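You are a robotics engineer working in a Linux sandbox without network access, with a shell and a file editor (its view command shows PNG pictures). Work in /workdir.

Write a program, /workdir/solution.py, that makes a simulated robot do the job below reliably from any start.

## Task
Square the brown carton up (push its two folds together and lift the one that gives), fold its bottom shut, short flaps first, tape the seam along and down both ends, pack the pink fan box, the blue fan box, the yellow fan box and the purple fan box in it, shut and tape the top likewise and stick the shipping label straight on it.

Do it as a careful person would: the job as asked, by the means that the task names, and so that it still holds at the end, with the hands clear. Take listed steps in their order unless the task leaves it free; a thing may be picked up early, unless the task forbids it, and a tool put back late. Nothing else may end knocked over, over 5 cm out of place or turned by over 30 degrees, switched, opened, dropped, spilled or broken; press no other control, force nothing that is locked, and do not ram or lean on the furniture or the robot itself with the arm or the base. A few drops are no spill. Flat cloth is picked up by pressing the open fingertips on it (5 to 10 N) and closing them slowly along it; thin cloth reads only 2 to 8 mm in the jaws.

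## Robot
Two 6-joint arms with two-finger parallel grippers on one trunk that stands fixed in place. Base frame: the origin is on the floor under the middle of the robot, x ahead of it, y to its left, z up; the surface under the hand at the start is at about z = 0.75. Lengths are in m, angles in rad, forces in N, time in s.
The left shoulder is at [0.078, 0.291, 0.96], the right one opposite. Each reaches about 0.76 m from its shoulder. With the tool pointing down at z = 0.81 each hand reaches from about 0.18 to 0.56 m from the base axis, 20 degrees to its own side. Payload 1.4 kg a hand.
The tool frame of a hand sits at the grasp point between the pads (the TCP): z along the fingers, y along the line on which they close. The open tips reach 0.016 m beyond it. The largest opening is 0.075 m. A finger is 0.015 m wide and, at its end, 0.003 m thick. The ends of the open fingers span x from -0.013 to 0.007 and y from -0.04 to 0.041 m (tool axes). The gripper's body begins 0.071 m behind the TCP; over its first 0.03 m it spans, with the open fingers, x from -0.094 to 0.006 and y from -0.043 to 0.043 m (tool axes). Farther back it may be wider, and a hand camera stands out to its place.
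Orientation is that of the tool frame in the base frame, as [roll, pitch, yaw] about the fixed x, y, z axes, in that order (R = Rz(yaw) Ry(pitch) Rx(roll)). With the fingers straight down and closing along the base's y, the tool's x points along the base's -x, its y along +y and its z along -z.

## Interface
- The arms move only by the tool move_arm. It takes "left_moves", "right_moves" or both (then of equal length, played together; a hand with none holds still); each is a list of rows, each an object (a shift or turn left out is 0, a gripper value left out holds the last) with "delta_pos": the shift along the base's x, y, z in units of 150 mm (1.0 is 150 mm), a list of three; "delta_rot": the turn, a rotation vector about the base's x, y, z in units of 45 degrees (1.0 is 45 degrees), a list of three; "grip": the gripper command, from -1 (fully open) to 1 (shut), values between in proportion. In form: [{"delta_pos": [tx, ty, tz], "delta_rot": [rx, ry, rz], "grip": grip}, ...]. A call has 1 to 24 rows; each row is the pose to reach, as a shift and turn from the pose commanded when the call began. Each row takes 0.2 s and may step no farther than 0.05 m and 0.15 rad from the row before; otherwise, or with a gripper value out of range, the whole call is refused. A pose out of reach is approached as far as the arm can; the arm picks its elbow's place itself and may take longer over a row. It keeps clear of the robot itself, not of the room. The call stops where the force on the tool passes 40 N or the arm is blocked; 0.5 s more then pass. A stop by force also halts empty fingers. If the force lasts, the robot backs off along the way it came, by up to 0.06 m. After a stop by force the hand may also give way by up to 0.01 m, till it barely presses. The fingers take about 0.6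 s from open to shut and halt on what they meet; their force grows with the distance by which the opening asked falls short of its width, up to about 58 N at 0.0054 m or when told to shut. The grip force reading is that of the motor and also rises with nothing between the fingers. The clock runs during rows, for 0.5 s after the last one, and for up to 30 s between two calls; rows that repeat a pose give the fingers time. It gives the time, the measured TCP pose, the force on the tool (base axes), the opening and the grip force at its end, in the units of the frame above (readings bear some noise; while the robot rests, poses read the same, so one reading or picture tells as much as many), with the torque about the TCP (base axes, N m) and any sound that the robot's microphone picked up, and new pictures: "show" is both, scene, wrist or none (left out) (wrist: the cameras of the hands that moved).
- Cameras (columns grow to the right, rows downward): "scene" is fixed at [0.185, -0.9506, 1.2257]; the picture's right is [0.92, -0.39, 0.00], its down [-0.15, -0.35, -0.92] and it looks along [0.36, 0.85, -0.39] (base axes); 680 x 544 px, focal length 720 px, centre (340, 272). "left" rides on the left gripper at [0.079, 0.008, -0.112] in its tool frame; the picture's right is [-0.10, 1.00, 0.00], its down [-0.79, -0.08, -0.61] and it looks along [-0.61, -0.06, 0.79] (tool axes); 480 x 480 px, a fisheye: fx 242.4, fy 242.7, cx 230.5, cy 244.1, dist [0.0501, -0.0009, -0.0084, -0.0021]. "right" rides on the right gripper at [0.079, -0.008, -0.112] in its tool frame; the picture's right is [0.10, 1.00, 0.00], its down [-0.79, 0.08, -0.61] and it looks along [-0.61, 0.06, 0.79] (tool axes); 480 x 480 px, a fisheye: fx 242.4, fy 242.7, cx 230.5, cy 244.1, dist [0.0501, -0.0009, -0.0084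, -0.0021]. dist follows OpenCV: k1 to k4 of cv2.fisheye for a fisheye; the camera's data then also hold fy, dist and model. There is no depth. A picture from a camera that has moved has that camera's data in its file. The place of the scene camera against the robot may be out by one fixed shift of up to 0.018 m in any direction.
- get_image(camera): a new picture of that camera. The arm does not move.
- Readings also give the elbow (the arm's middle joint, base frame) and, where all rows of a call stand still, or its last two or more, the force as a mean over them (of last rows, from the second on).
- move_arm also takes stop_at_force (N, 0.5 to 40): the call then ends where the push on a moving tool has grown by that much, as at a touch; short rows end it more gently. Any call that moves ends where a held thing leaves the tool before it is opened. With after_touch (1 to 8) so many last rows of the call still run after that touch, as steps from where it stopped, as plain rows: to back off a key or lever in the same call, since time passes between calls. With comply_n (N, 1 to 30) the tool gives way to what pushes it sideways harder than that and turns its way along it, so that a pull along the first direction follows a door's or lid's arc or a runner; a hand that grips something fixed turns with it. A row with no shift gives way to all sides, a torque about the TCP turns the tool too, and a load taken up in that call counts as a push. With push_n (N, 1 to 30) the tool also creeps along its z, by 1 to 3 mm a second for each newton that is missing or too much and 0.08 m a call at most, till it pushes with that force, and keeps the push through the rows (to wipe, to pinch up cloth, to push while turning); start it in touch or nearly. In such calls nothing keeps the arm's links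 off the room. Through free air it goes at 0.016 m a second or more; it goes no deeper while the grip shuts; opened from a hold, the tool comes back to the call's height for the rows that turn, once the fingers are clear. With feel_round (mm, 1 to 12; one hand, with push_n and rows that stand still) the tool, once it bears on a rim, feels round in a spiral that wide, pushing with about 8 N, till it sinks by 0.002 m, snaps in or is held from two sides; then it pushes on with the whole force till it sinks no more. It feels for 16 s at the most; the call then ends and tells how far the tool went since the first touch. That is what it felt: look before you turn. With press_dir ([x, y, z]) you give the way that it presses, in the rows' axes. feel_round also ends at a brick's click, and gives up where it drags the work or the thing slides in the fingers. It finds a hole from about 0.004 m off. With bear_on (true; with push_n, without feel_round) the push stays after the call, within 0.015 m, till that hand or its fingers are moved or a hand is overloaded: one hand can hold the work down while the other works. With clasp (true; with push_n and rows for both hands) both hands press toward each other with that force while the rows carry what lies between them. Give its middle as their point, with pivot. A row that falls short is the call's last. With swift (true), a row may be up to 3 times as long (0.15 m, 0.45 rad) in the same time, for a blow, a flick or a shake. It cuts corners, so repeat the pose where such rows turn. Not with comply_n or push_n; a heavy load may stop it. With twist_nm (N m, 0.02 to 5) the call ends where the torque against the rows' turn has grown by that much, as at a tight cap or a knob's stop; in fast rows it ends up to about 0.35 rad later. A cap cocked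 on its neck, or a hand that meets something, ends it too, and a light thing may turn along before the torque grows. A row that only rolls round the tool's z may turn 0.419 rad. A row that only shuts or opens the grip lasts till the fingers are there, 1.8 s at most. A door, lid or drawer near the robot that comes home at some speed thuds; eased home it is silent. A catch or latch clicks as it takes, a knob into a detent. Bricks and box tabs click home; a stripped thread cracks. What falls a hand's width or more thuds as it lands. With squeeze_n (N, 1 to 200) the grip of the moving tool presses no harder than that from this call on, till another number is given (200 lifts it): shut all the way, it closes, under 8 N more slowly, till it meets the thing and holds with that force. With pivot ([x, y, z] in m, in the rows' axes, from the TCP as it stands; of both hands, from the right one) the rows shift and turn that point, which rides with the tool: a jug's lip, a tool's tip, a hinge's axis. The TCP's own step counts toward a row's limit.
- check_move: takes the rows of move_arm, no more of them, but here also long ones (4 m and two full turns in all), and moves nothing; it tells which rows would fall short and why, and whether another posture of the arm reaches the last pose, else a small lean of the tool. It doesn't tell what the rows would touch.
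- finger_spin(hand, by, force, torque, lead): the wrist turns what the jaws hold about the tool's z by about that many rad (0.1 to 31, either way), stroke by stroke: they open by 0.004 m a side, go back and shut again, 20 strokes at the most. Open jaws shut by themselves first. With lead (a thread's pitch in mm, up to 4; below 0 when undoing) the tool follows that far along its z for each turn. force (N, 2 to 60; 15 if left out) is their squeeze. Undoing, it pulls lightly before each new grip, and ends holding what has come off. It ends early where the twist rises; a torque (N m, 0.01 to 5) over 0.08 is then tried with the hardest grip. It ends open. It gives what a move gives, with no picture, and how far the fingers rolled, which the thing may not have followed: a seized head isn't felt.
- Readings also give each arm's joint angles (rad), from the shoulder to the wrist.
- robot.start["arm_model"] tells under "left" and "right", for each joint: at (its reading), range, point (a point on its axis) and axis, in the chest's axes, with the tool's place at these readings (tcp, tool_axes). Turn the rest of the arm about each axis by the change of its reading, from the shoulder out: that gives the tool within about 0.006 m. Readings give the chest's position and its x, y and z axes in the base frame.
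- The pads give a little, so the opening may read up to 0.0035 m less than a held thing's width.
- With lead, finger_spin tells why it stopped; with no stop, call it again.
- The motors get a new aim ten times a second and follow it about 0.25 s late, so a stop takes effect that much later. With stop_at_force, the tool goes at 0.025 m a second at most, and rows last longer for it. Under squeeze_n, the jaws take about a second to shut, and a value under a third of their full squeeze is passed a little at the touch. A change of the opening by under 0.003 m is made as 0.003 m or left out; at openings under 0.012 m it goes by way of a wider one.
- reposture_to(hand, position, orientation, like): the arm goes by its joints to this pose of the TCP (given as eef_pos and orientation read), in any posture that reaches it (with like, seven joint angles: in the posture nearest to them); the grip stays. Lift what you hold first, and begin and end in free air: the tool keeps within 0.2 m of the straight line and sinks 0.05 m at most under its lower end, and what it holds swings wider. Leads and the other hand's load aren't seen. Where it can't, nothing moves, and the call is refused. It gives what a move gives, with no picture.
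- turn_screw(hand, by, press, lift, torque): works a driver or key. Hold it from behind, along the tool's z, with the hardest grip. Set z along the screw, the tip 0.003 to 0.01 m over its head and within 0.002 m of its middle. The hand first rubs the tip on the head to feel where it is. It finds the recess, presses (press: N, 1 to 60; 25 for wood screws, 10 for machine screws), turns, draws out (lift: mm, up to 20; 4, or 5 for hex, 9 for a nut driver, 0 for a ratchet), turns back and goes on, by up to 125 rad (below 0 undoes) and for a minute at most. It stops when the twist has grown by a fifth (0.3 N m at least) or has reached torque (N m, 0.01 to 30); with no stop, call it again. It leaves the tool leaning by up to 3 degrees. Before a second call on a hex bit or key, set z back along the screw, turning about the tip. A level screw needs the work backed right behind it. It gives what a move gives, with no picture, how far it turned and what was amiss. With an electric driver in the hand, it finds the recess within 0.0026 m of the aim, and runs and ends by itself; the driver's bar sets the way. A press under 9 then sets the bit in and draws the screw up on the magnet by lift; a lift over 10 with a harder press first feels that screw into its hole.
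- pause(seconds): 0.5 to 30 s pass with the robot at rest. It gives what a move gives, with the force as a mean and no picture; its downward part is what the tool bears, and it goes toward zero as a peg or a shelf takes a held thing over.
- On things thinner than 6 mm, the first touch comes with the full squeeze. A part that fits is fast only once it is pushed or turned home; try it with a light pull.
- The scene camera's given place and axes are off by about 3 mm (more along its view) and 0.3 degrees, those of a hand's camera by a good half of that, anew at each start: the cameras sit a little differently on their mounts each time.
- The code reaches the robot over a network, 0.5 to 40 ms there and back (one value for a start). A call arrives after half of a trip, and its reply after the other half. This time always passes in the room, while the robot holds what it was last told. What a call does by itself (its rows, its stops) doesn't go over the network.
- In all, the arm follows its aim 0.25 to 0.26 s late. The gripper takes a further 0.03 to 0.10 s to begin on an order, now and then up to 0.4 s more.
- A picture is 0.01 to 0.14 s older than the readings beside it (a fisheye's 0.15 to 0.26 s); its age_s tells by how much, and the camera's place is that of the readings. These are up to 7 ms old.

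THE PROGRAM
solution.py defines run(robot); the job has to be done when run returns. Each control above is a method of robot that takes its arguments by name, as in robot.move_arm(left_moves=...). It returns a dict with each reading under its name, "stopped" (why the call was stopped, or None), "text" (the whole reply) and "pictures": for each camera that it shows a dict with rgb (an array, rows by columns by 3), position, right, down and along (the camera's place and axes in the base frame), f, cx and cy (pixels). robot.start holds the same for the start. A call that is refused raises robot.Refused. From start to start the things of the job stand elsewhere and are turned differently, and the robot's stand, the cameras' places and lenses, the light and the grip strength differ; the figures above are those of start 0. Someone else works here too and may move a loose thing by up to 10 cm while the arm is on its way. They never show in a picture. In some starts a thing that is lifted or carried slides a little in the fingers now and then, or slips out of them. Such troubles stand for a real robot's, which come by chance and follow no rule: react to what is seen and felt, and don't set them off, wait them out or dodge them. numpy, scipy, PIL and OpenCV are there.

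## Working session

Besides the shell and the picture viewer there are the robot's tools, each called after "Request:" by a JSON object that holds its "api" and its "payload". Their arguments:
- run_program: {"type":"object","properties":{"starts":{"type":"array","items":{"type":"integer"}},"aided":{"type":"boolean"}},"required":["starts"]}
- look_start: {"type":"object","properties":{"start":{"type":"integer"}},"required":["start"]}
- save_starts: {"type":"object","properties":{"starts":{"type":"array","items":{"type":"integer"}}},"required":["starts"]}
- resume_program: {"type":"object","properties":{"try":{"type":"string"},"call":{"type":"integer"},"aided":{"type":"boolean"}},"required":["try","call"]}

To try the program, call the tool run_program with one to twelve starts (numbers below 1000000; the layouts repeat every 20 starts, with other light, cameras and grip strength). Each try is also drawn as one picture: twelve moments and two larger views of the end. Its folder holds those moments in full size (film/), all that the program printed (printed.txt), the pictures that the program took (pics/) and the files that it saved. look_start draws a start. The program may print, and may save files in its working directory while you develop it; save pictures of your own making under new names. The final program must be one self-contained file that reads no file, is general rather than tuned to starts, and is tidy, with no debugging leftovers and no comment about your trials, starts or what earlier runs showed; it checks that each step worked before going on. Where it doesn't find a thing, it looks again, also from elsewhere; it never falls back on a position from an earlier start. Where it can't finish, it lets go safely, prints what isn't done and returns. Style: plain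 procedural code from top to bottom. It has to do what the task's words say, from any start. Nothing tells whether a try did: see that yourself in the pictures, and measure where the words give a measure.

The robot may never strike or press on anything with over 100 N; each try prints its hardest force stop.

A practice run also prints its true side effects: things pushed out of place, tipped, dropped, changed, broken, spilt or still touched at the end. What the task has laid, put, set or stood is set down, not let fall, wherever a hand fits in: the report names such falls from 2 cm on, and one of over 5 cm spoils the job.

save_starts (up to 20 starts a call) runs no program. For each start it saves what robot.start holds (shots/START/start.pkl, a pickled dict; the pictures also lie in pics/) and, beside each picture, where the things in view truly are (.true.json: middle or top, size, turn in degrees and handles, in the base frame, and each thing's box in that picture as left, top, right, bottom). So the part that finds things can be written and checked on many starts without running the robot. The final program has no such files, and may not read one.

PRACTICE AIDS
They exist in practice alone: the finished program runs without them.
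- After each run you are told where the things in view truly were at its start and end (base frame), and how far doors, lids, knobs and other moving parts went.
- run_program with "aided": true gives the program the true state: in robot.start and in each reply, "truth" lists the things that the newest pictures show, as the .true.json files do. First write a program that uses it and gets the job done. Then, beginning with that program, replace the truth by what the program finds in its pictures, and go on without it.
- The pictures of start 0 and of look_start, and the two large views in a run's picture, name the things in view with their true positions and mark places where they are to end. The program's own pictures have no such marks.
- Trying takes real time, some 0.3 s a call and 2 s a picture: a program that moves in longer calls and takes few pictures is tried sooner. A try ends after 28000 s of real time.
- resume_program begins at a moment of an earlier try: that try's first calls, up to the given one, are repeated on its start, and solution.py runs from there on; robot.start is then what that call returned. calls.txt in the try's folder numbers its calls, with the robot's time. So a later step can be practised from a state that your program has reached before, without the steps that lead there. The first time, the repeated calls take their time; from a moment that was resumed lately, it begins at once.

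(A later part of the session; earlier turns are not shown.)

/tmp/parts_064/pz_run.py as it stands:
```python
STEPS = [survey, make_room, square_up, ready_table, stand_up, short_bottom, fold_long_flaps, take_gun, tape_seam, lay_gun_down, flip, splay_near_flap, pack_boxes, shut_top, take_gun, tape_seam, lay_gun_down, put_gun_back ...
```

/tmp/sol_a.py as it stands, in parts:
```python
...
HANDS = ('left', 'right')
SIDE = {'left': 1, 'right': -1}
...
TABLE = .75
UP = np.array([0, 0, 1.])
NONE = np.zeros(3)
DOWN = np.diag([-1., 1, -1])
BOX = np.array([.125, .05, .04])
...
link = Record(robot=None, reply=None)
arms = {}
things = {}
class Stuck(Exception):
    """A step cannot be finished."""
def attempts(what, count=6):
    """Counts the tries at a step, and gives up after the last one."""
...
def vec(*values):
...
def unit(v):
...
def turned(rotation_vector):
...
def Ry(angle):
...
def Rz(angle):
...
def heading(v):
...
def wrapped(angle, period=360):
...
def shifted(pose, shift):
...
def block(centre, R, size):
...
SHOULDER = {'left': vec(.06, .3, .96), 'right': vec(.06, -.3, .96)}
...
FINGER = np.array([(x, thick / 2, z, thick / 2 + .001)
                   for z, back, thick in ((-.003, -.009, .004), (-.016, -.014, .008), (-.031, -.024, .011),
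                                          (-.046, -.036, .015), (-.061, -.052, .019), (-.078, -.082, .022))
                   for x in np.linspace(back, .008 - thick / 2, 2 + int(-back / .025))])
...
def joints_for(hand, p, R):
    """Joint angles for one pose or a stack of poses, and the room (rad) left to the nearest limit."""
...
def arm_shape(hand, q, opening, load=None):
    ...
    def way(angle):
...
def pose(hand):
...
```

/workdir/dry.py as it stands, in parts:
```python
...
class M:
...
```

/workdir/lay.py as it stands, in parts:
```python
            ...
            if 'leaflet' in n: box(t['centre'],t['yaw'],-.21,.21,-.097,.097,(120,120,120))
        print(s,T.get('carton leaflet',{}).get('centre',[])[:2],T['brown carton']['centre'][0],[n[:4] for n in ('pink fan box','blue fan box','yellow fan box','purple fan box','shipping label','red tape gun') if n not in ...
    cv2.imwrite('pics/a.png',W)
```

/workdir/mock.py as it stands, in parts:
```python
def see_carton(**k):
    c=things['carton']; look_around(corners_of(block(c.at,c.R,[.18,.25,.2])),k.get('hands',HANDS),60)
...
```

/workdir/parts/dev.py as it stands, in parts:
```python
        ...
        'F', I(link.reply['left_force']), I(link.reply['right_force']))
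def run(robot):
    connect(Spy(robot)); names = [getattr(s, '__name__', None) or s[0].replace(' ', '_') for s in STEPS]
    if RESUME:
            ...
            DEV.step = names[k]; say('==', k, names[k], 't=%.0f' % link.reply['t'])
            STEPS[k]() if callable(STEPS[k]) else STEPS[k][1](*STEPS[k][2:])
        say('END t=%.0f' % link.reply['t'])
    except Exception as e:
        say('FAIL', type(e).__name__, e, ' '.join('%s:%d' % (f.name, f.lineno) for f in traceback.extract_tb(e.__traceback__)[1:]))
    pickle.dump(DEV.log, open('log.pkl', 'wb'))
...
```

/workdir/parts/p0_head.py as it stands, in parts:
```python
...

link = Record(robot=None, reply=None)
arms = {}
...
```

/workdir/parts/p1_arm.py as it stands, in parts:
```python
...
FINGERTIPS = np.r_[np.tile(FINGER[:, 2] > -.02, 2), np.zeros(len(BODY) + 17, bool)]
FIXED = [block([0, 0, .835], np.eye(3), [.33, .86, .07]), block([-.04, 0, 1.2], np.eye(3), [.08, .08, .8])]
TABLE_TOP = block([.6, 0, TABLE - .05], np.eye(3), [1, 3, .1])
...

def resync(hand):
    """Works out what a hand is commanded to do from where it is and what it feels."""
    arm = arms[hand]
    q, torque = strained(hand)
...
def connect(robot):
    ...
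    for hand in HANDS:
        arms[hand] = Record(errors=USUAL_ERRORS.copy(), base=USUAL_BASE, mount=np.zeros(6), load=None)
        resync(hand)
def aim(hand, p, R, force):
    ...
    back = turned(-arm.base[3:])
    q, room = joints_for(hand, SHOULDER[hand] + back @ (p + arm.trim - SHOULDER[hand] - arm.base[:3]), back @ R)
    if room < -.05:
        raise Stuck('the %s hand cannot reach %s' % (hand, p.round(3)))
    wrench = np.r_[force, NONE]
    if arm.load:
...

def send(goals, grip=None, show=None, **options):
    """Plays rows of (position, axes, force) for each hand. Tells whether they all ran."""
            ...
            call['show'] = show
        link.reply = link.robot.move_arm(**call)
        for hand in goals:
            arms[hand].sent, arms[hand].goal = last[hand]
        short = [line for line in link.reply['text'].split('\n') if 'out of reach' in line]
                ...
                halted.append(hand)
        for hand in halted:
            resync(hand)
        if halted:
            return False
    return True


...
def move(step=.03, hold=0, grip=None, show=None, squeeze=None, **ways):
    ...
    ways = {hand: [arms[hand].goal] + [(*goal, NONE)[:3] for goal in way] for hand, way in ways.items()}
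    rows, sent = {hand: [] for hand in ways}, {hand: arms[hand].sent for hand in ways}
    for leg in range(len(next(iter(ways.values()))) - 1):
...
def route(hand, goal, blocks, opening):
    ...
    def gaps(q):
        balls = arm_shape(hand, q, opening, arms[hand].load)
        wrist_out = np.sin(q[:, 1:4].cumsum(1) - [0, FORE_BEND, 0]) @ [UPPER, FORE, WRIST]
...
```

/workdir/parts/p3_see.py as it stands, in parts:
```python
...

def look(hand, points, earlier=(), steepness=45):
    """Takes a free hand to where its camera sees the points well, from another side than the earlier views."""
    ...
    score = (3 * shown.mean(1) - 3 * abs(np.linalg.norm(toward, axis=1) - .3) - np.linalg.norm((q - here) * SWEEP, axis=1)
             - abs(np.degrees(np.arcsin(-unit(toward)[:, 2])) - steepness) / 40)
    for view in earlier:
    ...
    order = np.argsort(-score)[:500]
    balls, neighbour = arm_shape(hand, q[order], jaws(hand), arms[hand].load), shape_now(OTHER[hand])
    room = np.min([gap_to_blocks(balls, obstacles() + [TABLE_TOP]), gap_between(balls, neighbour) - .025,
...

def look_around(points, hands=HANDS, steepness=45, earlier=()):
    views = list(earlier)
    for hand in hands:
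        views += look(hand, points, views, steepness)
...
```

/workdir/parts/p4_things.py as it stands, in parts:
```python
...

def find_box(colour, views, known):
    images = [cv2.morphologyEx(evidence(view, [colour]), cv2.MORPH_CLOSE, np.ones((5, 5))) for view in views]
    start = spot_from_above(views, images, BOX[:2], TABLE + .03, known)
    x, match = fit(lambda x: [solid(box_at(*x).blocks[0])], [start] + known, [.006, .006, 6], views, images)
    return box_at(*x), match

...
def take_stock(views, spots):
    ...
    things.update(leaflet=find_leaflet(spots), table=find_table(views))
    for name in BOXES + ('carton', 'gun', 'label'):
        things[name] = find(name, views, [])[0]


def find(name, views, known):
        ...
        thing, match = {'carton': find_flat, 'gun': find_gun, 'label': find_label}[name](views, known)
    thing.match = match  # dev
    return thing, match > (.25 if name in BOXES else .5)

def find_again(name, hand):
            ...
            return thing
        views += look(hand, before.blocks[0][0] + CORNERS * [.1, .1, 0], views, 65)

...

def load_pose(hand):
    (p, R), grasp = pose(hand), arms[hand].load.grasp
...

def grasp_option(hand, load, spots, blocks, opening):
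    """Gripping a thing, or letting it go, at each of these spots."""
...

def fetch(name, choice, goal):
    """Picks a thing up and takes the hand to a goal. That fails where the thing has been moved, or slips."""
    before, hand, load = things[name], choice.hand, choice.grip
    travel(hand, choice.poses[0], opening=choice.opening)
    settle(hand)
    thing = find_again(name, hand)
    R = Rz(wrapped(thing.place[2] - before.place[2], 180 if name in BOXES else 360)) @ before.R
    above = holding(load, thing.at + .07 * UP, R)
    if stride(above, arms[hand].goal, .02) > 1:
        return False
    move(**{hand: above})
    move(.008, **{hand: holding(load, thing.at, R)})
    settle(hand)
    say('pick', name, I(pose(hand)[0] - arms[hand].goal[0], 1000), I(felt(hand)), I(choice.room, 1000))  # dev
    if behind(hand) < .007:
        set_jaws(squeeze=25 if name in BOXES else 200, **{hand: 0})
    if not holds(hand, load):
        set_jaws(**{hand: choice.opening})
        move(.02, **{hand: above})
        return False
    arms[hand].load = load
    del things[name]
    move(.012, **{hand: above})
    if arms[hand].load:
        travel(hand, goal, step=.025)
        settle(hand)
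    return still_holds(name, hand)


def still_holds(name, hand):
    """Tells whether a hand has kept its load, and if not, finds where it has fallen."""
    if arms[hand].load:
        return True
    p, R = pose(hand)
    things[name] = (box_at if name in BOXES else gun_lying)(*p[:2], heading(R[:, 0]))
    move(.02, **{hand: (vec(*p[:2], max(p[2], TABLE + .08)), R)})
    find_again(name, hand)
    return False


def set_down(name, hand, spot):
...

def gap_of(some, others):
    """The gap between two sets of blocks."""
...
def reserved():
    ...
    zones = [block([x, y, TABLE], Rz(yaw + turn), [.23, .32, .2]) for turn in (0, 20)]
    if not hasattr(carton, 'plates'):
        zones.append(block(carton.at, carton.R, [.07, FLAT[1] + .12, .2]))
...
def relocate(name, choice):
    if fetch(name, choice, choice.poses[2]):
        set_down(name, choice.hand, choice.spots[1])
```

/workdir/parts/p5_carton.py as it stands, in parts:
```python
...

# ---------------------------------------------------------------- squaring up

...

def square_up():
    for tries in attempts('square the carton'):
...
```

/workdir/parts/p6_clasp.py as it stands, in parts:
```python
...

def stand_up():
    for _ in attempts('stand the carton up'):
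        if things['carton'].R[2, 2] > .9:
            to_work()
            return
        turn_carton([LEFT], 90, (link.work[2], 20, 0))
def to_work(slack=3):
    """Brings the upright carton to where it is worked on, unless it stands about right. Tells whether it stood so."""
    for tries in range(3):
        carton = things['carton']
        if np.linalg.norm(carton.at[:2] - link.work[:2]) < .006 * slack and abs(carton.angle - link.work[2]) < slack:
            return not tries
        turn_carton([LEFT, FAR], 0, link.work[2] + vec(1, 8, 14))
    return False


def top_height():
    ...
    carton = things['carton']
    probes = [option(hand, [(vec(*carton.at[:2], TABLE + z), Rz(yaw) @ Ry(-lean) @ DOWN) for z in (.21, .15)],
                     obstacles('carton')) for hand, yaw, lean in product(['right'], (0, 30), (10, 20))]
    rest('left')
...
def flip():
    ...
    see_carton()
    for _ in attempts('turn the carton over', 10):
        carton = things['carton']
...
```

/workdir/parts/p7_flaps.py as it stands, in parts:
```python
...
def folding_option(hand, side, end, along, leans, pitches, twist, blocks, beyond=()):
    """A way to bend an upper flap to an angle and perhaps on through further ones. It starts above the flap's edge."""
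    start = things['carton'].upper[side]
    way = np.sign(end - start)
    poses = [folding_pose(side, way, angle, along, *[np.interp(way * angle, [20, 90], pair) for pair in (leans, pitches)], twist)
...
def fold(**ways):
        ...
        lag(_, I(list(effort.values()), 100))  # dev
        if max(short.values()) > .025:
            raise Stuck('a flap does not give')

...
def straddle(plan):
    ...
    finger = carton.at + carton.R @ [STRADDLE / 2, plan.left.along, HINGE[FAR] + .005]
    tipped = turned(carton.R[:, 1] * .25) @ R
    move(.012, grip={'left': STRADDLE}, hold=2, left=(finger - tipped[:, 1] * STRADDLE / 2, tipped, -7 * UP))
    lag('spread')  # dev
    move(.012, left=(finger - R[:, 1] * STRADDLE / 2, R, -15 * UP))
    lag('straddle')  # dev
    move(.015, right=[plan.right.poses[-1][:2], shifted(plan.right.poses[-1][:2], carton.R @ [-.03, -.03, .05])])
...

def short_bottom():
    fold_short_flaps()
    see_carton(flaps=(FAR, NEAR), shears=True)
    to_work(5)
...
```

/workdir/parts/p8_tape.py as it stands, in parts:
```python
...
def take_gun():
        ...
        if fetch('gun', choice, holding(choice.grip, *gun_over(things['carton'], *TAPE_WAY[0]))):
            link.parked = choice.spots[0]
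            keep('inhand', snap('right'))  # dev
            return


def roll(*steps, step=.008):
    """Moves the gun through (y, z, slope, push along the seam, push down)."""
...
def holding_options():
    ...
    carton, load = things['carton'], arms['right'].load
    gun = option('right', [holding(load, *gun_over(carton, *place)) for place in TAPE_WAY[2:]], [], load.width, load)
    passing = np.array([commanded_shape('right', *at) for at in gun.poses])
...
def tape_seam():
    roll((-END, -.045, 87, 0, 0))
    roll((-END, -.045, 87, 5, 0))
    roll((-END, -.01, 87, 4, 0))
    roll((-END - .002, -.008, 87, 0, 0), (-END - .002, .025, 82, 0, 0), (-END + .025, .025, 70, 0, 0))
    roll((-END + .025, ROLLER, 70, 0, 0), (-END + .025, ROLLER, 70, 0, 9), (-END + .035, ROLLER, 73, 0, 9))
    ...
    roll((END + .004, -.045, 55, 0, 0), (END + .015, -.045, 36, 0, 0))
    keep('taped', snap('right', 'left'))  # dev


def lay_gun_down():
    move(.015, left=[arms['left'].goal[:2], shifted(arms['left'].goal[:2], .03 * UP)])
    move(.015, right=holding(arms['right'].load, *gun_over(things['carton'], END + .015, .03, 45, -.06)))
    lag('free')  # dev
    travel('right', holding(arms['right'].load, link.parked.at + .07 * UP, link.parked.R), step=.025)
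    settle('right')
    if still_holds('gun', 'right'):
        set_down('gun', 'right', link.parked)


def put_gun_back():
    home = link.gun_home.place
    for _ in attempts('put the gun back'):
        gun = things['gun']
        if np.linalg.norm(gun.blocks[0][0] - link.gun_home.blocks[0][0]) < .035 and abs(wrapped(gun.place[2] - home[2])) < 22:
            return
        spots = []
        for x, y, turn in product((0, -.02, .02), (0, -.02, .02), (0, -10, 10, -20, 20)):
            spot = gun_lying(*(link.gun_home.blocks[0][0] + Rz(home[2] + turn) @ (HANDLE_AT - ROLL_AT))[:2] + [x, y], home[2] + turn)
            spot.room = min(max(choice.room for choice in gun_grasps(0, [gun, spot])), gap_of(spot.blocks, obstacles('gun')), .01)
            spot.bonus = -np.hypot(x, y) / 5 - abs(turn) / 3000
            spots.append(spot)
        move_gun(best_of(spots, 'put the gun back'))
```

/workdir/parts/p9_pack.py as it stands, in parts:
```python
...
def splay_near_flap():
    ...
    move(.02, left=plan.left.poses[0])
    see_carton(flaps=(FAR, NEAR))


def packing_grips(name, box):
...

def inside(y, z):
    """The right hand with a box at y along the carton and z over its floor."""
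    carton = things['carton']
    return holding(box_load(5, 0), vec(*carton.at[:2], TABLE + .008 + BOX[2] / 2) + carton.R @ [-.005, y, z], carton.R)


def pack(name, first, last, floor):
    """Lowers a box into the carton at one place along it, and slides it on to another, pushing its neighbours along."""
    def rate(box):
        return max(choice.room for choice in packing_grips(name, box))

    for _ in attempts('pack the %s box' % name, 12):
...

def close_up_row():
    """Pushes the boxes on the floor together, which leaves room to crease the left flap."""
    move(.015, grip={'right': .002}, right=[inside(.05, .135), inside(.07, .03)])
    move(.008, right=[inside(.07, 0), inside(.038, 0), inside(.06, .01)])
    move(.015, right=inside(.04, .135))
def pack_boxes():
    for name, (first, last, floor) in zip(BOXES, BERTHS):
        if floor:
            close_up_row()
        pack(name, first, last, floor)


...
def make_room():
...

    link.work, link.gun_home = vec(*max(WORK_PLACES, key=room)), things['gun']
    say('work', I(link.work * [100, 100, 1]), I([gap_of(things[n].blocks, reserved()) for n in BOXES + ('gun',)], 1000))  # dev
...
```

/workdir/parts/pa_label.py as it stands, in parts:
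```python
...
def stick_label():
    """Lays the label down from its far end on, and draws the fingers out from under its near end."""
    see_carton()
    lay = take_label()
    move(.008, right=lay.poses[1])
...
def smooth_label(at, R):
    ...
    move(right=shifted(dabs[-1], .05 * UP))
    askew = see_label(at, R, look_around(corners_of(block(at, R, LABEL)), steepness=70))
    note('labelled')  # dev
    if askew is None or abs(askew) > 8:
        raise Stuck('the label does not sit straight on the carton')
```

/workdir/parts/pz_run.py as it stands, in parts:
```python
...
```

View /workdir/pics/a.png

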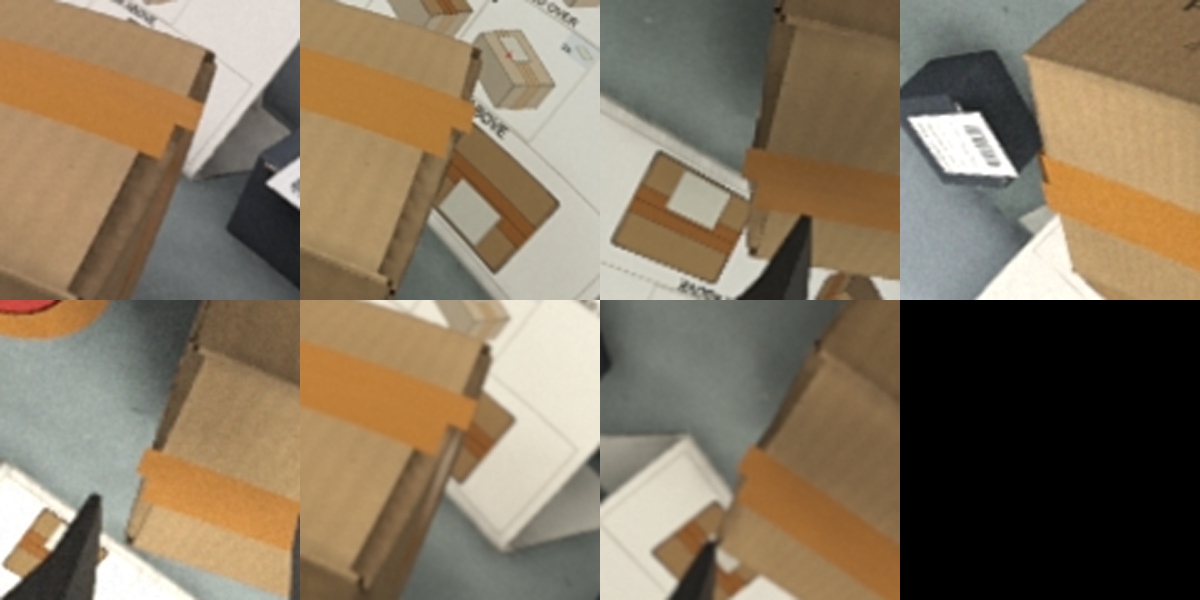

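```bash
cd /workdir && ls runs/065_start20/film | tr '\n' ' '; python3 -c "
import cv2,glob
for f in sorted(glob.glob('runs/065_start20/film/*'))[-3:]: print(f,cv2.imread(f).shape)"; cat parts/p2_cam.py | sed -n '/^def newest_view/,/^def pixels_of/p;/^def snap/,/^$/p'
```

```text
00_0s.png 01_49s.png 02_93s.png 03_150s.png 04_241s.png 05_336s.png 06_519s.png 07_681s.png 08_838s.png 09_1037s.png 10_1217s.png 11_1462s.png runs/065_start20/film/09_1037s.png (400, 640, 3)
runs/065_start20/film/10_1217s.png (400, 640, 3)
runs/065_start20/film/11_1462s.png (400, 640, 3)
def newest_view(hand):
    """The picture that a hand's camera has just taken, with all that is needed to place it."""
    picture = link.reply['pictures'][hand]
    q, terms = read_joints(hand)
    p, R, _ = hand_at(hand, q)
    view = Record(hand=hand, rgb=picture['rgb'], q=q, terms=terms, lens=R.T @ (picture['position'] - p),
                  tilt=R.T @ np.column_stack([picture['right'], picture['down'], picture['along']]),
                  focal=vec(picture['f'], picture['fy']), centre=vec(picture['cx'], picture['cy']),
                  dist=np.r_[picture['dist'][::-1], 1], opening=jaws(hand),
                  balls=np.vstack([shape_now(h)[0] for h in HANDS]))
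    place_view(view)
    return view


def place_view(view):
    """Sets a view's true place. Gives how that changes with the errors of the joints, the base and the mount."""
    arm = arms[view.hand]
    p, R, J = corrected(view.hand, view.q, view.terms)
    view.at, view.axes = p + R @ (view.lens + arm.mount[:3]), R @ turned(arm.mount[3:]) @ view.tilt
    view.tool = p, R
    J[:3] += np.cross(J[3:].T, view.at - p).T
    by_base = np.eye(6)
    by_base[:3, 3:] = np.cross(view.at - SHOULDER[view.hand], np.eye(3))
    return np.hstack([J * term for term in view.terms] + [by_base, np.kron(np.eye(2), R)])


def snap(*hands):
def snap(*hands):
    """New views from these hands, at rest."""
    """New views from these hands, at rest."""
    move(show='wrist', **{hand: arms[hand].goal for hand in hands})
    move(show='wrist', **{hand: arms[hand].goal for hand in hands})
    return [newest_view(hand) for hand in hands]
    return [newest_view(hand) for hand in hands]



def pixels_of(view, points):
```

```bash
cd /workdir && cat > v.py <<'E'
from off import *
M={}
for p in sorted(glob.glob('runs/0[3-6]*_start*/c_1.pkl')):
    try: loadp(p)
    except Exception as e: continue
    for n,t in things.items():
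        if hasattr(t,'match'): M.setdefault(n,[]).append((round(float(t.match),2),p.split('/')[1][1:].replace('_start','s')))
for n in M: print(n,len(M[n]),sorted(M[n])[:4])
import re
S=[];A={}
for d in glob.glob('runs/0[56]*_start*/dev.txt'):
    for l in open(d):
        w=l.split()
        if w[1]=='==': st=w[3]
        if w[1]=='seen': S.append((float(w[6]),d.split('/')[1][1:].replace('_start','s'),st))
        if w[1]=='again': A.setdefault(w[2] if w[2] not in BOXES else 'box',[]).append(float(w[4]))
print(len(S),sorted(S)[:14]); print({k:sorted(v)[:8] for k,v in A.items()})
E
python3 v.py
```

```text
pink 43 [(0.41, '65s22'), (0.57, '37s11'), (0.58, '65s31'), (0.59, '36s2')]
blue 43 [(0.25, '65s22'), (0.35, '36s3'), (0.35, '59s3'), (0.35, '60s3')]
yellow 43 [(0.58, '65s24'), (0.59, '36s3'), (0.59, '59s3'), (0.59, '60s3')]
purple 43 [(0.59, '37s11'), (0.6, '36s2'), (0.6, '36s3'), (0.6, '57s27')]
carton 43 [(0.91, '37s11'), (0.92, '37s10'), (0.92, '37s15'), (0.92, '65s31')]
gun 43 [(0.62, '65s20'), (0.62, '65s22'), (0.63, '65s21'), (0.63, '65s26')]
label 43 [(0.76, '65s20'), (0.82, '36s1'), (0.84, '36s3'), (0.84, '37s11')]
179 [(0.39, '54s7', 'flip'), (0.56, '50s7', 'flip'), (0.66, '50s7', 'flip'), (0.69, '50s7', 'flip'), (0.7, '50s7', 'flip'), (0.72, '50s7', 'flip'), (0.8, '54s7', 'flip'), (0.81, '65s24', 'shut_top'), (0.83, '58s10', 'shut_top'), (0.83, '59s3', 'shut_top'), (0.83, '60s3', 'shut_top'), (0.83, '61s3', 'shut_top'), (0.83, '65s20', 'shut_top'), (0.83, '65s31', 'shut_top')]
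{'box': [-0.04, 0.17, 0.2, 0.22, 0.22, 0.32, 0.35, 0.37], 'gun': [0.0, 0.62, 0.72, 0.75, 0.78, 0.78, 0.78, 0.79], 'label': [0.79, 0.83, 0.89, 0.9, 0.95]}
```

```bash
cd /workdir && cat > v.py <<'E'
from off import *
ims=[];ev=[]
for p in ('065_start22/k0047*','065_start21/k0430*'):
  K=kept(glob.glob('runs/'+p)[0])
  if 'blue' not in things: learn_grey(K.views); b,m=find_box('blue',K.views,[])
  else: b,m=find_box('blue',K.views,[things['blue'].place])
  print(b.place,m,K.T['blue fan box']['centre'],K.T['blue fan box']['yaw'],[arms[h].grey for h in HANDS])
  V=sorted(K.views,key=lambda v:-(silhouette(v,[solid(b.blocks[0])])*~hidden(v)).sum())[:4]
  for v in V:
    x,y=np.clip(pixels_of(v,b.at).astype(int).ravel(),50,430); im=v.rgb.copy(); e=np.uint8(evidence(v,['blue'])*127+128)[...,None].repeat(3,2); outline(e,v,b.blocks[0])
    t=(tint_of(v.rgb)-arms[v.hand].grey)[silhouette(v,[solid(b.blocks[0])])>0]; print(v.hand,np.median(t,0))
    for L,i in((ims,im),(ev,e)): L.append(cv2.resize(i[y-50:y+50,x-50:x+50],None,fx=1.6,fy=1.6))
sheet(ims+ev,6)
E
rm -f pics/a.png; python3 v.py
```

```text
[ 0.341  0.221 25.744] 0.24907121 [0.339, 0.217, 0.77] 24.0 [array([-0.081,  0.036], dtype=float32), array([-0.064,  0.052], dtype=float32)]
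left [nan nan]
left [0.112 0.076]
left [0.039 0.036]
right [0.043 0.042]
[ 0.253  0.177 82.824] 0.3732279 [0.254, 0.177, 0.77] -97.0 [array([-0.054,  0.004], dtype=float32), array([-0.023, -0.028], dtype=float32)]
right [-0.272  0.265]
right [-0.077  0.126]/workdir/v.py:8: RuntimeWarning: overflow encountered in scalar negative
  V=sorted(K.views,key=lambda v:-(silhouette(v,[solid(b.blocks[0])])*~hidden(v)).sum())[:4]
numpy/_core/fromnumeric.py:3860: RuntimeWarning: Mean of empty slice.
  return _methods._mean(a, axis=axis, dtype=dtype,
numpy/_core/_methods.py:136: RuntimeWarning: invalid value encountered in divide
  ret = um.true_divide(
```

View /workdir/pics/a.png

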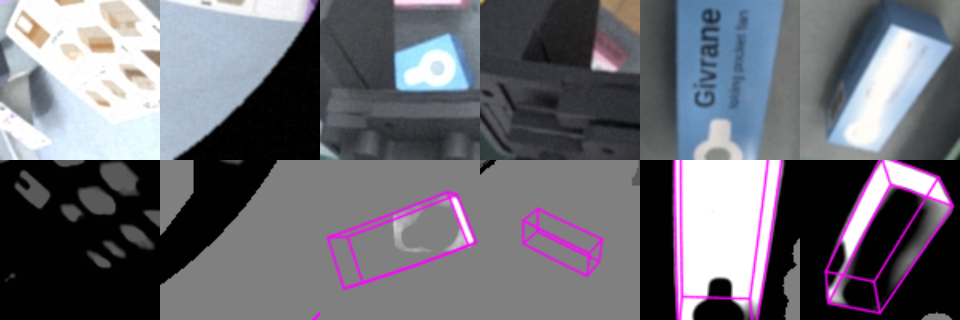

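```bash
cd /workdir && cp -r parts /tmp/parts_065 && cat ed.py && cat > e1.py <<'E'
from ed import *
sub('p1_arm','''FIXED = [''','''BETWEEN_FINGERS = Record(balls=FINGER * [1, 0, 1, 1])
FIXED = [''',
'''    q, room = joints_for(hand, SHOULDER[hand] + back @ (p + arm.trim - SHOULDER[hand] - arm.base[:3]), back @ R)
    if room < -.05:
        raise Stuck('the %s hand cannot reach %s' % (hand, p.round(3)))
''','''    q = joints_for(hand, SHOULDER[hand] + back @ (p + arm.trim - SHOULDER[hand] - arm.base[:3]), back @ R)[0]
''',
'''def send(goals,''','''def recover(halted, moved):
    """A stop slackens the arms. A hand that was only holding something down presses on it again."""
    pressing = {hand: arms[hand].goal for hand in halted if hand not in moved and arms[hand].goal[2][2] < -10}
    wait(1)
    for hand in halted:
        resync(hand)
    if pressing:
        move(.006, **pressing)


def send(goals,''',
'''        for hand in halted:
            resync(hand)
        if halted:
            return False
''','''        if halted:
            recover(halted, goals)
            return False
''',
'''    rows, sent = {hand: [] for hand in ways}''','''    for hand, way in ways.items():
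        if any(joints_for(hand, p, R)[1] < -.15 for p, R, _ in way[1:]):
            raise Stuck('the %s hand cannot reach that far' % hand)
    rows, sent = {hand: [] for hand in ways}''',
'''balls = arm_shape(hand, q, opening, arms[hand].load)''','''balls = arm_shape(hand, q, opening, arms[hand].load or BETWEEN_FINGERS)''',
'''                return
            resync(hand)
''','''                return
            recover([hand], [hand])
''')
sub('p3_see','jaws(hand), arms[hand].load), shape_now','jaws(hand), arms[hand].load or BETWEEN_FINGERS), shape_now')
sub('p4_things','''    images = [cv2.morphologyEx(evidence(view, [colour]), cv2.MORPH_CLOSE, np.ones((5, 5))) for view in views]
''','''    images = [box_evidence(view, colour) for view in views]
''','''def find_box(''','''def box_evidence(view, colour):
    """Print and glare on a box hardly count against it."""
    image = cv2.morphologyEx(evidence(view, [colour]), cv2.MORPH_CLOSE, np.ones((5, 5)))
    return np.where(view.rgb.max(-1) > 230, np.maximum(image, -.3), image)


def find_box(''')
E
python3 e1.py; cat > v.py <<'E'
from off import *
new=box_evidence; old=lambda view,colour: cv2.morphologyEx(evidence(view, [colour]), cv2.MORPH_CLOSE, np.ones((5, 5)))
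R=[]
for p in sorted(glob.glob('runs/065*/k*.pkl')):
  n=p[:-4].split('_')[-1]
  if n not in BOXES+('survey',): continue
  K=kept(p)
  if n=='survey': learn_grey(K.views)
  for c in BOXES if n=='survey' else [n]:
    t=K.T[c+' fan box']; r=[]
    for box_evidence in (old,new):
        import off; off.box_evidence=box_evidence
        b,m=find_box(c,K.views,[] if n=='survey' else [things[c].place]); r+=[m,abs(wrapped(b.place[2]-t['yaw'],180)),*b.at[:2]]
    R.append([r[0],r[4],r[1],r[5],1000*np.hypot(r[2]-r[6],r[3]-r[7])])
print(len(R)); print(np.percentile(R,[0,5,50,95,100],axis=0))
E
python3 v.py
```

```text
import glob
def _p(p): return glob.glob('/workdir/parts/'+p.replace('.py','')+'*.py')[0]
def sub(p,*pairs):
    s=open(_p(p)).read()
    for a,b in zip(pairs[::2],pairs[1::2]):
        assert a in s,a
        s=s.replace(a,b)
    open(_p(p),'w').write(s)
def cut(p,a,b,new):
    s=open(_p(p)).read()
    i=s.index(a); j=s.index(b,i) if b else len(s)
    open(_p(p),'w').write(s[:i]+new+s[j:])
111
[[-0.041  0.295  0.     0.     0.   ]
 [ 0.282  0.541  0.048  0.043  0.   ]
 [ 0.636  0.701  0.407  0.386  0.   ]
 [ 0.841  0.86   1.239  1.179  0.563]
 [ 0.982  0.982 74.786  1.962 63.108]]
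```

```bash
cd /workdir && cat > e1.py <<'E'
from ed import *
sub('p0_head','link = Record(robot=None, reply=None)','link = Record(robot=None, reply=None, heard=\'\', work=None, gun_home=None)')
sub('p1_arm','mount=np.zeros(6), load=None)','mount=np.zeros(6), load=None, taken=None)',
'''        link.reply = link.robot.move_arm(**call)
''','''        link.reply = link.robot.move_arm(**call)
        link.heard += link.reply.get('heard') or ''
''')
sub('p3_see','def look(hand, points, earlier=(), steepness=45):','def look(hand, points, earlier=(), steepness=45, front=NONE):',
'''- steepness) / 40)''','''- steepness) / 40 - 2 * unit(toward) @ front)''',
'''def look_around(points, hands=HANDS, steepness=45, earlier=()):
    views = list(earlier)
    for hand in hands:''','''def look_around(points, steepness, earlier=()):
    views = list(earlier)
    for hand in HANDS:''')
sub('p4_things','''    for name in BOXES + ('carton', 'gun', 'label'):
        things[name] = find(name, views, [])[0]
''','''    sought = BOXES + ('carton', 'gun', 'label')
    for _ in attempts('find everything'):
        found = {name: find(name, views, []) for name in sought}
        things.update({name: thing for name, (thing, _) in found.items()})
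        sought = [name for name, (_, sure) in found.items() if not sure]
        if not sought:
            break
        views += look_around(surroundings(things[sought[0]]), 65, views[-2:])[2:]
    link.gun_home = things['gun']
    rest(*HANDS)


def surroundings(thing):
    return thing.blocks[0][0] + CORNERS * [.1, .1, 0]
''','before.blocks[0][0] + CORNERS * [.1, .1, 0], views','surroundings(before), views',
'''    start = spot_from_above(views, images, BOX[:2], TABLE + .03, known)
    x, match = fit(lambda x: [solid(box_at(*x).blocks[0])], [start] + known, [.006, .006, 6], views, images)
    return box_at(*x), match''','''    z = things[colour].at[2] if known else TABLE + BOX[2] / 2
    start = spot_from_above(views, images, BOX[:2], z + .01, known)
    x, match = fit(lambda x: [solid(box_at(*x, z).blocks[0])], [start] + known, [.006, .006, 6], views, images)
    return box_at(*x, z), match''',
"    thing.match = match  # dev\n","    thing.match = match  # dev\n")
cut('p4_things','def fetch(','def gap_of','''def fetch(name, choice, goal):
    """Picks a thing up and takes the hand to a goal. That fails where the thing has been moved, or slips."""
    before, hand, load = things[name], choice.hand, choice.grip
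    travel(hand, choice.poses[0], opening=choice.opening)
    settle(hand)
    thing = find_again(name, hand)
    if name in BOXES:
        thing = box_at(*thing.at[:2], before.place[2] + wrapped(thing.place[2] - before.place[2], 180))
    above = holding(load, thing.at + .07 * UP, thing.R)
    if stride(above, arms[hand].goal, .02) > 1:
        return False
    move(**{hand: above})
    move(.008, **{hand: holding(load, thing.at, thing.R)})
    settle(hand)
    say('pick', name, I(pose(hand)[0] - arms[hand].goal[0], 1000), I(felt(hand)), I(choice.room, 1000))  # dev
    if behind(hand) < .007:
        set_jaws(squeeze=25 if name in BOXES else 200, **{hand: 0})
    if not holds(hand, load):
        set_jaws(**{hand: choice.opening})
        move(.02, **{hand: above})
        return False
    arms[hand].load, arms[hand].taken = load, Record(name=name, spot=thing, grip=load, opening=choice.opening)
    del things[name]
    move(.012, **{hand: above})
    return bring(hand, goal)


def bring(hand, goal):
    if arms[hand].load:
        travel(hand, goal, step=.025)
        settle(hand)
    return still_holds(hand)


def still_holds(hand):
    """Tells whether a hand has kept what it took, and if not, finds where that has fallen."""
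    if arms[hand].load:
        return True
    (p, R), name = pose(hand), arms[hand].taken.name
    things[name], arms[hand].taken = (box_at if name in BOXES else gun_lying)(*p[:2], heading(R[:, 0])), None
    move(.02, **{hand: (vec(*p[:2], max(p[2], TABLE + .08)), R)})
    find_again(name, hand)
    return False


def release(hand, spot, opening):
    things[arms[hand].taken.name] = spot
    arms[hand].load = arms[hand].taken = None
    set_jaws(**{hand: opening})


def set_down(hand, spot):
    """Lowers a thing that hangs over a spot on the table, and lets it go."""
    taken = arms[hand].taken
    move(.008, **{hand: holding(taken.grip, spot.at - .003 * UP, spot.R)})
    say('down', taken.name, I(spot.place * [1000, 1000, 1]), I(pose(hand)[0] - arms[hand].goal[0], 1000), I(felt(hand)))  # dev
    if still_holds(hand):
        arms[hand].load = None
        move(**{hand: pose(hand)})
        release(hand, spot, taken.opening)
        move(.02, **{hand: holding(taken.grip, spot.at + .07 * UP, spot.R)})
        find_again(taken.name, hand)


def put_back(hand):
    """Sets what a hand holds down where it was picked up."""
    taken = arms[hand].taken
    if bring(hand, holding(taken.grip, taken.spot.at + .07 * UP, taken.spot.R)):
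        set_down(hand, taken.spot)


''')
sub('p4_things','set_down(name, choice.hand, choice.spots[1])','set_down(choice.hand, choice.spots[1])')
cut('p5_carton','def see_carton(','# ---------------------------------------------------------------- squaring','''def carton_shows(flaps=(), shears=False, others=()):
    """Looks at the carton and notes how it stands. Tells whether it is about as expected, or like one of the others."""
    carton, views = things['carton'], []
    points = corners_of(block(carton.at, carton.R, [.18, .25, .2]))
    for _ in range(2):
        views = look_around(points, 60, look_around(points, 35, views))
        keep('carton', views, (flaps, shears))  # dev
        seen, match = find_carton(carton, views, flaps, shears)
        for other in others if match < .85 else ():
            seen, match = max((seen, match), find_carton(other, views, flaps, shears), key=lambda found: found[1])
        note('seen', I(seen.at, 1000), 'y%.0f s%.0f' % (seen.angle, seen.shear), I(seen.upper), '%.2f' % match)  # dev
        if match > .6:
            things['carton'] = seen
            return True
    return False


def see_carton(**doubts):
    if not carton_shows(**doubts):
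        raise Stuck('the carton does not stand as it should')
    return things['carton']


''')
cut('p5_carton','def square_up(',None,'''def opened():
    return hasattr(things.get('carton'), 'plates')


def square_up():
    for tries in attempts('square the carton'):
        flat = things['carton']
        if opened() or raise_fold((.005, .003, .007)[tries % 3]) and carton_shows(shears=True):
            return
        things['carton'] = find_flat(look_around(corners_of(flat.blocks[0]), 60), [flat.place])[0]
''')
sub('p4_things',"    if not hasattr(carton, 'plates'):","    if not opened():")
sub('p6_clasp','''def stand_up():
    for _ in attempts('stand the carton up'):
        if things['carton'].R[2, 2] > .9:
            to_work()
            return''','''def stand_up():
    for _ in attempts('stand the carton up'):
        if things['carton'].R[2, 2] > .9:
            return''',
''' unless it stands about right. Tells whether it stood so."""
    for tries in range(3):
        carton = things['carton']
        if np.linalg.norm(carton.at[:2] - link.work[:2]) < .006 * slack and abs(carton.angle - link.work[2]) < slack:
            return not tries
        turn_carton([LEFT, FAR], 0, link.work[2] + vec(1, 8, 14))
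    return False
''',''' unless it stands about right."""
    for tries in attempts('bring the carton into place', 5):
        carton = things['carton']
        if max(np.linalg.norm(carton.at[:2] - link.work[:2]) / .006, abs(carton.angle - link.work[2])) < slack + tries ** 2 / 2:
            return
        turn_carton([LEFT, FAR], 0, link.work[2] + vec(1, 8, 14))
''','''    see_carton()
    for _ in attempts('turn the carton over', 10):''','''    for _ in attempts('turn the carton over', 10):''',
'''    probes = [option(hand, [(vec(*carton.at[:2], TABLE + z), Rz(yaw) @ Ry(-lean) @ DOWN) for z in (.21, .15)],
                     obstacles('carton')) for hand, yaw, lean in product(['right'], (0, 30), (10, 20))]''',
'''    probes = [option('right', [(vec(*carton.at[:2], TABLE + z), Rz(yaw) @ Ry(-lean) @ DOWN) for z in (.21, .15)],
                     obstacles('carton')) for yaw, lean in product((0, 30), (10, 20))]''')
sub('p7_flaps',"    start = things['carton'].upper[side]\n","    start = min(things['carton'].upper[side], 85)\n",
'''        if max(short.values()) > .025:
            raise Stuck('a flap does not give')''','''        if max(map(abs, short.values())) > .027:
            raise Stuck('a flap does not follow the fingers')''',
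'''    tipped = turned(carton.R[:, 1] * .25) @ R
    move(.012, grip={'left': STRADDLE}, hold=2, left=(finger - tipped[:, 1] * STRADDLE / 2, tipped, -7 * UP))
    lag('spread')  # dev
    move(.012, left=(finger - R[:, 1] * STRADDLE / 2, R, -15 * UP))''','''    tipped = turned(carton.R[:, 1] * .25) @ R
    opening = STRADDLE + np.clip((pose('left')[0] - finger) @ carton.R[:, 0] - .01, 0, .015)
    move(.012, grip={'left': opening}, hold=2, left=(finger - tipped[:, 1] * opening / 2, tipped, -7 * UP))
    lag('spread')  # dev
    move(.012, left=(finger - R[:, 1] * opening / 2, R, -15 * UP))''',
'''def short_bottom():
    fold_short_flaps()''','''def short_bottom():
    to_work()
    fold_short_flaps()''',
'''    see_carton(flaps=(FAR, NEAR))
    long = long_flap_plan()''','''    see_carton(flaps=(FAR, NEAR))
    to_work(6)
    long = long_flap_plan()''')
sub('p8_tape','''            link.parked = choice.spots[0]
            keep('inhand', snap('right'))  # dev
''','',
'''def roll(*steps, step=.008):''','''def gun_hand(*place):
    return holding(arms['right'].taken.grip, *gun_over(things['carton'], *place))


def roll(*steps):''',
'''    carton = things['carton']
    moved = move(step, right=[(*holding(arms['right'].load, *gun_over(carton, y, z, slope)), carton.R @ [0, along, -down])
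                              for y, z, slope, along, down in steps])
    at = carton.R.T @ (load_pose('right')[0] - gun_over(carton, 0, 0, 0)[0])
    lag(I(np.array(steps[-1]) * [1000, 1000, 1, 1, 1]), 'at', I(at, 1000), true_gun())  # dev
    if not moved or behind('right') > .035:
        raise Stuck('the gun is off its way')
    return at
''','''    way = [(*gun_hand(y, z, slope), things['carton'].R @ [0, along, -down]) for y, z, slope, along, down in steps]
    if not (arms['right'].load and move(.008, right=way)) or behind('right') > .035:
        raise Stuck('the gun is off its way')
    lag(I(np.array(steps[-1]) * [1000, 1000, 1, 1, 1]), true_gun())  # dev
''',
'''[holding(load, *gun_over(carton, *place)) for place in TAPE_WAY[2:]]''','''[gun_hand(*place) for place in TAPE_WAY[2:]]''',
'''    roll((-END, -.045, 87, 0, 0))
    roll((-END, -.045, 87, 5, 0))
    roll((-END, -.01, 87, 4, 0))
''','''    """Rolls the tape up the right end, along the seam and down the left end, and tips the gun there to cut it."""
    link.heard = ''
    for tries in attempts('make the tape stick', 3):
        roll((-END, -.045, 87, 0, 0))
        roll((-END, -.045, 87, 5 + tries, 0))
        roll((-END, -.01, 87, 4 + tries, 0))
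        if 'rip' in link.heard:
            break
''',"    keep('taped', snap('right', 'left'))  # dev\n","")
cut('p8_tape','def lay_gun_down','def put_gun_back','''def lay_gun_down():
    move(.015, left=[arms['left'].goal[:2], shifted(arms['left'].goal[:2], .03 * UP)])
    move(.015, right=gun_hand(END + .015, .03, 45, -.06))
    lag('free')  # dev
    put_back('right')


def check_tape():
    """Each hand looks for the tape on its half of the seam and down its end of the carton."""
    carton = see_carton()
    link.robot.get_image(camera='scene')  # dev
    half = [(x, y, HINGE[FAR] + .002) for x in (-.008, .008) for y in np.linspace(0, .11, 8)]
    end = [(x, HALF[1] + .002, HINGE[FAR] - z) for x in (-.008, .008) for z in np.linspace(.01, .03, 8)]
    for hand in HANDS:
        points, views = carton.at + SIDE[hand] ** vec(0, 1, 0) * [half, end] @ carton.R.T, []
        for _ in attempts('tape the %s end of the seam' % hand, 3):
            views += look(hand, np.vstack(points)[::4], views, 45, SIDE[hand] * carton.R[:, 1])
            taped = [sampled(view, cv2.dilate(evidence(view, ['orange']), np.ones((5, 5))), points) > .3 for view in views]
            keep('taped', views, points); say('tape', hand, I(np.mean(taped, -1), 100))  # dev
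            if taped and np.any(taped, 0).mean(1).min() > .7:
                break


def seal():
    """Tapes the flaps that the left hand holds down. Where it has had to let go, they are folded again first."""
    if arms['left'].goal[2][2] > -10:
        to_work(6)
        fold_long_flaps()
    take_gun()
    tape_seam()
    lay_gun_down()
    check_tape()


''')
cut('p9_pack','def inside(','def close_up_row','''def box_inside(y, z):
    """A box at y along the carton and z over its floor."""
    carton = things['carton']
    return box_at(*(carton.at + carton.R @ [-.005, y, 0])[:2], carton.angle, TABLE + .008 + BOX[2] / 2 + z)


def inside(y, z):
    box = box_inside(y, z)
    return holding(box_load(5, 0), box.at, box.R)


def in_carton(box):
    return (abs((box.at - things['carton'].at) @ things['carton'].R) < HALF).all()


def stow(name, first, last, floor):
    """Lowers a box into the carton at one place along it, and slides it on to another, pushing its neighbours along."""
    move(.015, right=inside(first, floor + .006))
    settle('right')
    if not still_holds('right'):
        return False
    move(.006, right=[inside(last, floor + .004), inside(last, floor - .003)])
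    lag('in')  # dev
    release('right', box_inside(last, floor), BOX[1] + .007)
    move(.015, right=[inside(last, floor + .03), inside(first, .135)])
    return in_carton(find_again(name, 'right'))


def pack(name, berth):
    """Packs a box with the right hand, after it has been moved to where that hand can take it."""
    def rate(box):
        return max(choice.room for choice in packing_grips(name, box))

    for tries in attempts('pack the %s box' % name, 12):
        handy = rate(things[name]) > .003
        if in_carton(things[name]) and (tries > 6 or not handy):
            break
        if not handy:
            shift_box(name, box_spots(obstacles(name), rate))
            continue
        rest('left')
        if fetch(name, ranked(packing_grips(name, things[name]))[0], inside(berth[0], .135)) and stow(name, *berth):
            break
    del things[name]


''')
sub('p9_pack','''    for name, (first, last, floor) in zip(BOXES, BERTHS):
        if floor:
            close_up_row()
        pack(name, first, last, floor)
''','''    for name, berth in zip(BOXES, BERTHS):
        if name in things:
            pack(name, berth)
            if name == BOXES[-2]:
                close_up_row()
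''','''    move(.015, grip={'right': .002}, right=[inside(.05, .135), inside(.07, .03)])
''','''    travel('right', inside(.05, .135), opening=.002)
    move(.015, right=inside(.07, .03))
''',"link.work, link.gun_home = vec(*max(WORK_PLACES, key=room)), things['gun']","link.work = vec(*max(WORK_PLACES, key=room))")
sub('pa_label','''    see_carton()
    lay = take_label()''','''    lay = take_label()''','steepness=70','70')
open('parts/pz_run.py','w').write('''

# ---------------------------------------------------------------- the job

STEPS = (('find the things', survey),
         ('make room on the table', make_room),
         ('square the carton up', square_up),
         ('lay the tape gun ready', ready_table),
         ('stand the carton on its head', stand_up),
         ('fold the short bottom flaps', short_bottom),
         ('fold the long bottom flaps', fold_long_flaps),
         ('tape the bottom', seal),
         ('turn the carton upright', flip),
         ('open its top wide', splay_near_flap),
         ('pack the fan boxes', pack_boxes),
         ('shut the top', shut_top),
         ('tape the top', seal),
         ('put the tape gun back', put_gun_back),
         ('stick the label on', stick_label))


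def let_go():
    """Eases both hands off, sets down what they hold, takes them clear and looks how the carton stands."""
    for hand in HANDS:
        p, R = pose(hand)
        move(.01, **{hand: (p, R)})
        if not arms[hand].taken:
            arms[hand].load = None
            set_jaws(**{hand: max(jaws(hand), .02)})
        move(.01, **{hand: (p - .02 * R[:, 2] + .02 * UP, R)})
    for hand in HANDS:
        if arms[hand].taken:
            put_back(hand)
        rest(hand)
    if opened():
        see_carton(flaps=[side for side, angle in enumerate(things['carton'].upper) if side in (FAR, NEAR) or angle < 85])


def succeeds(step):
    try:
        step()
    except (Stuck, link.robot.Refused) as trouble:
        print('Trouble:', trouble)
        say('TROUBLE', trouble, where(trouble))  # dev
        return False
    return True


def carry_out(step):
    for _ in range(3):
        if succeeds(step):
            return True
        succeeds(let_go)
    return False


def run(robot):
    connect(robot)
    undone = [what for what, _ in STEPS]
    for what, step in STEPS:
        if carry_out(step):
            undone.remove(what)
        elif step is not put_gun_back:
            break
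    print('Not done: ' + ', '.join(undone) if undone else 'The carton is packed, taped and labelled.')
''')
sub('pa_label',"""    note('labelled')  # dev
""","""    note('labelled')  # dev
    rest(*HANDS)
""")
sub('dev',"names = [getattr(s, '__name__', None) or s[0].replace(' ', '_') for s in STEPS]","names = [s[1].__name__ for s in STEPS]",
"            STEPS[k]() if callable(STEPS[k]) else STEPS[k][1](*STEPS[k][2:])\n","            if not carry_out(STEPS[k][1]) and names[k] != 'put_gun_back': say('FAIL'); break\n",
"' '.join('%s:%d' % (f.name, f.lineno) for f in traceback.extract_tb(e.__traceback__)[1:]))","where(e))",
"def run(robot):","def where(e): return ' '.join('%s:%d' % (f.name, f.lineno) for f in traceback.extract_tb(e.__traceback__)[1:] if f.name not in ('succeeds', 'carry_out', 'attempts', 'best_of'))\ndef load_pose(hand):\n    (p, R), grasp = pose(hand), arms[hand].load.grasp\n    return p - R @ grasp[1].T @ grasp[0], R @ grasp[1].T\ndef run(robot):")
cut('p4_things','def load_pose','def grasp_option','')
E
python3 e1.py; cat mock.py dry.py scan.sh
```

```text
def see_carton(**k):
    c=things['carton']; look_around(corners_of(block(c.at,c.R,[.18,.25,.2])),k.get('hands',HANDS),60)
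def raise_fold(h):
    f=things['carton']; P=ranked(p for p in pairings(*[squaring_options(f,hand,obstacles('carton')) for hand in HANDS]) if abs(p.left.x-p.right.x)<.02); say('SQ',I(best_of(P,'square').room,1000))
    things['carton']=on_table(carton_at(NONE,np.eye(3)),*(f.at+f.R@[0,.086,0])[:2],f.R@Ry(-90)); return True
carry0=carry_carton
def carry_carton(p):
    global span; span=lambda:np.linalg.norm(p.left.poses[1][0]-p.right.poses[1][0]); return carry0(p)
find_again=lambda n,h:things[n]
holds=lambda h,l:True
settle=lambda *h:0
note=lag=lambda *a:0
snap=lambda *h:[]
behind=lambda h:0

for n in BOXES: DEV.T[n+' fan box']={'centre':[0,0,0]}
top0=top_height
def top_height(): top0(); return .15
drag0=drag
def drag(c):
    global STIFFNESS; s=STIFFNESS; STIFFNESS=s*1e4; drag0(c); STIFFNESS=s

see_label=lambda *a:0
"""dry.py: runs solution.py on a mock robot that follows its commands exactly"""
import sys,pickle,os
import tempfile,glob,shutil; D=tempfile.mkdtemp('_start0'); os.chdir(D); open('dev.txt','w')
exec(compile(open(os.environ.get('SOL','/workdir/solution.py')).read(),'solution.py','exec'))
if len(sys.argv)>2: RESUME=glob.glob('/workdir/runs/03[67]_start'+sys.argv[2])[0].split('/')[-1]; FIRST=1
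r0=pickle.load(open('/workdir/shots/0/start.pkl','rb'))
if RESUME:
    n=pickle.load(open(f'/workdir/runs/{RESUME}/c_{FIRST}.pkl','rb'))[2]['calls']
    r0.update([r for r in pickle.load(open(f'/workdir/runs/{RESUME}/log.pkl','rb')) if 'left_eef_pos' in r and r['call']<=n+1][-1])
class M:
    start=r0; Refused=KeyError
    def move_arm(s,**a):
        r=dict(link.reply); r['stopped']=None; r['text']=''
        for h in HANDS:
            if h+'_moves' in a:
                p,R=last=arms[h].sent
                for row in a[h+'_moves']:
                    now=p+np.array(row['delta_pos'])*.15,turned(np.array(row['delta_rot'])*np.pi/4)@R
                    assert np.linalg.norm(now[0]-last[0])<=.05 and np.linalg.norm(turn_of(now[1]@last[1].T))<=.15,'row too long'
                    last=now
                r[h+'_eef_pos']=list(now[0]); r[h+'_orientation']=list(Rotation.from_matrix(now[1]).as_euler('xyz')); n=len(a[h+'_moves'])
                if 'grip' in row: r[h+'_gripper_width']=(1-row['grip'])*.0375
        r['t']+=n*.2+.5
        return r
    def pause(s,**a): return link.reply
def keep(*a): pass
if len(sys.argv)>1: exec(sys.argv[1])
run(M()); pickle.dump((arms,things,{},{a:b for a,b in vars(link).items() if a!='robot'}),open('/tmp/end_%s.pkl'%sys.argv[2],'wb')); [shutil.copy(f,'/tmp/dry%s_%s'%(sys.argv[2],f)) for f in glob.glob('c_*.pkl')]; print(open('dev.txt').read())
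shutil.rmtree(D)
#!/bin/bash
export SOL=/tmp/sol_a.py OMP_NUM_THREADS=1 OPENBLAS_NUM_THREADS=1
python3 dry.py "$(cat mock.py)" $1 > /tmp/dry_$1.txt 2>&1
echo $1 $(grep -h "SQ\|work " /tmp/dry_$1.txt | cut -d' ' -f2-) drags $(grep -c drag /tmp/dry_$1.txt) clasps $(grep clasp /tmp/dry_$1.txt | cut -d' ' -f3) $(tail -2 /tmp/dry_$1.txt | sed 's/FAIL Stuck there is no//; s/:[0-9]*//g; s/best_of//'| cut -c1-130)
```

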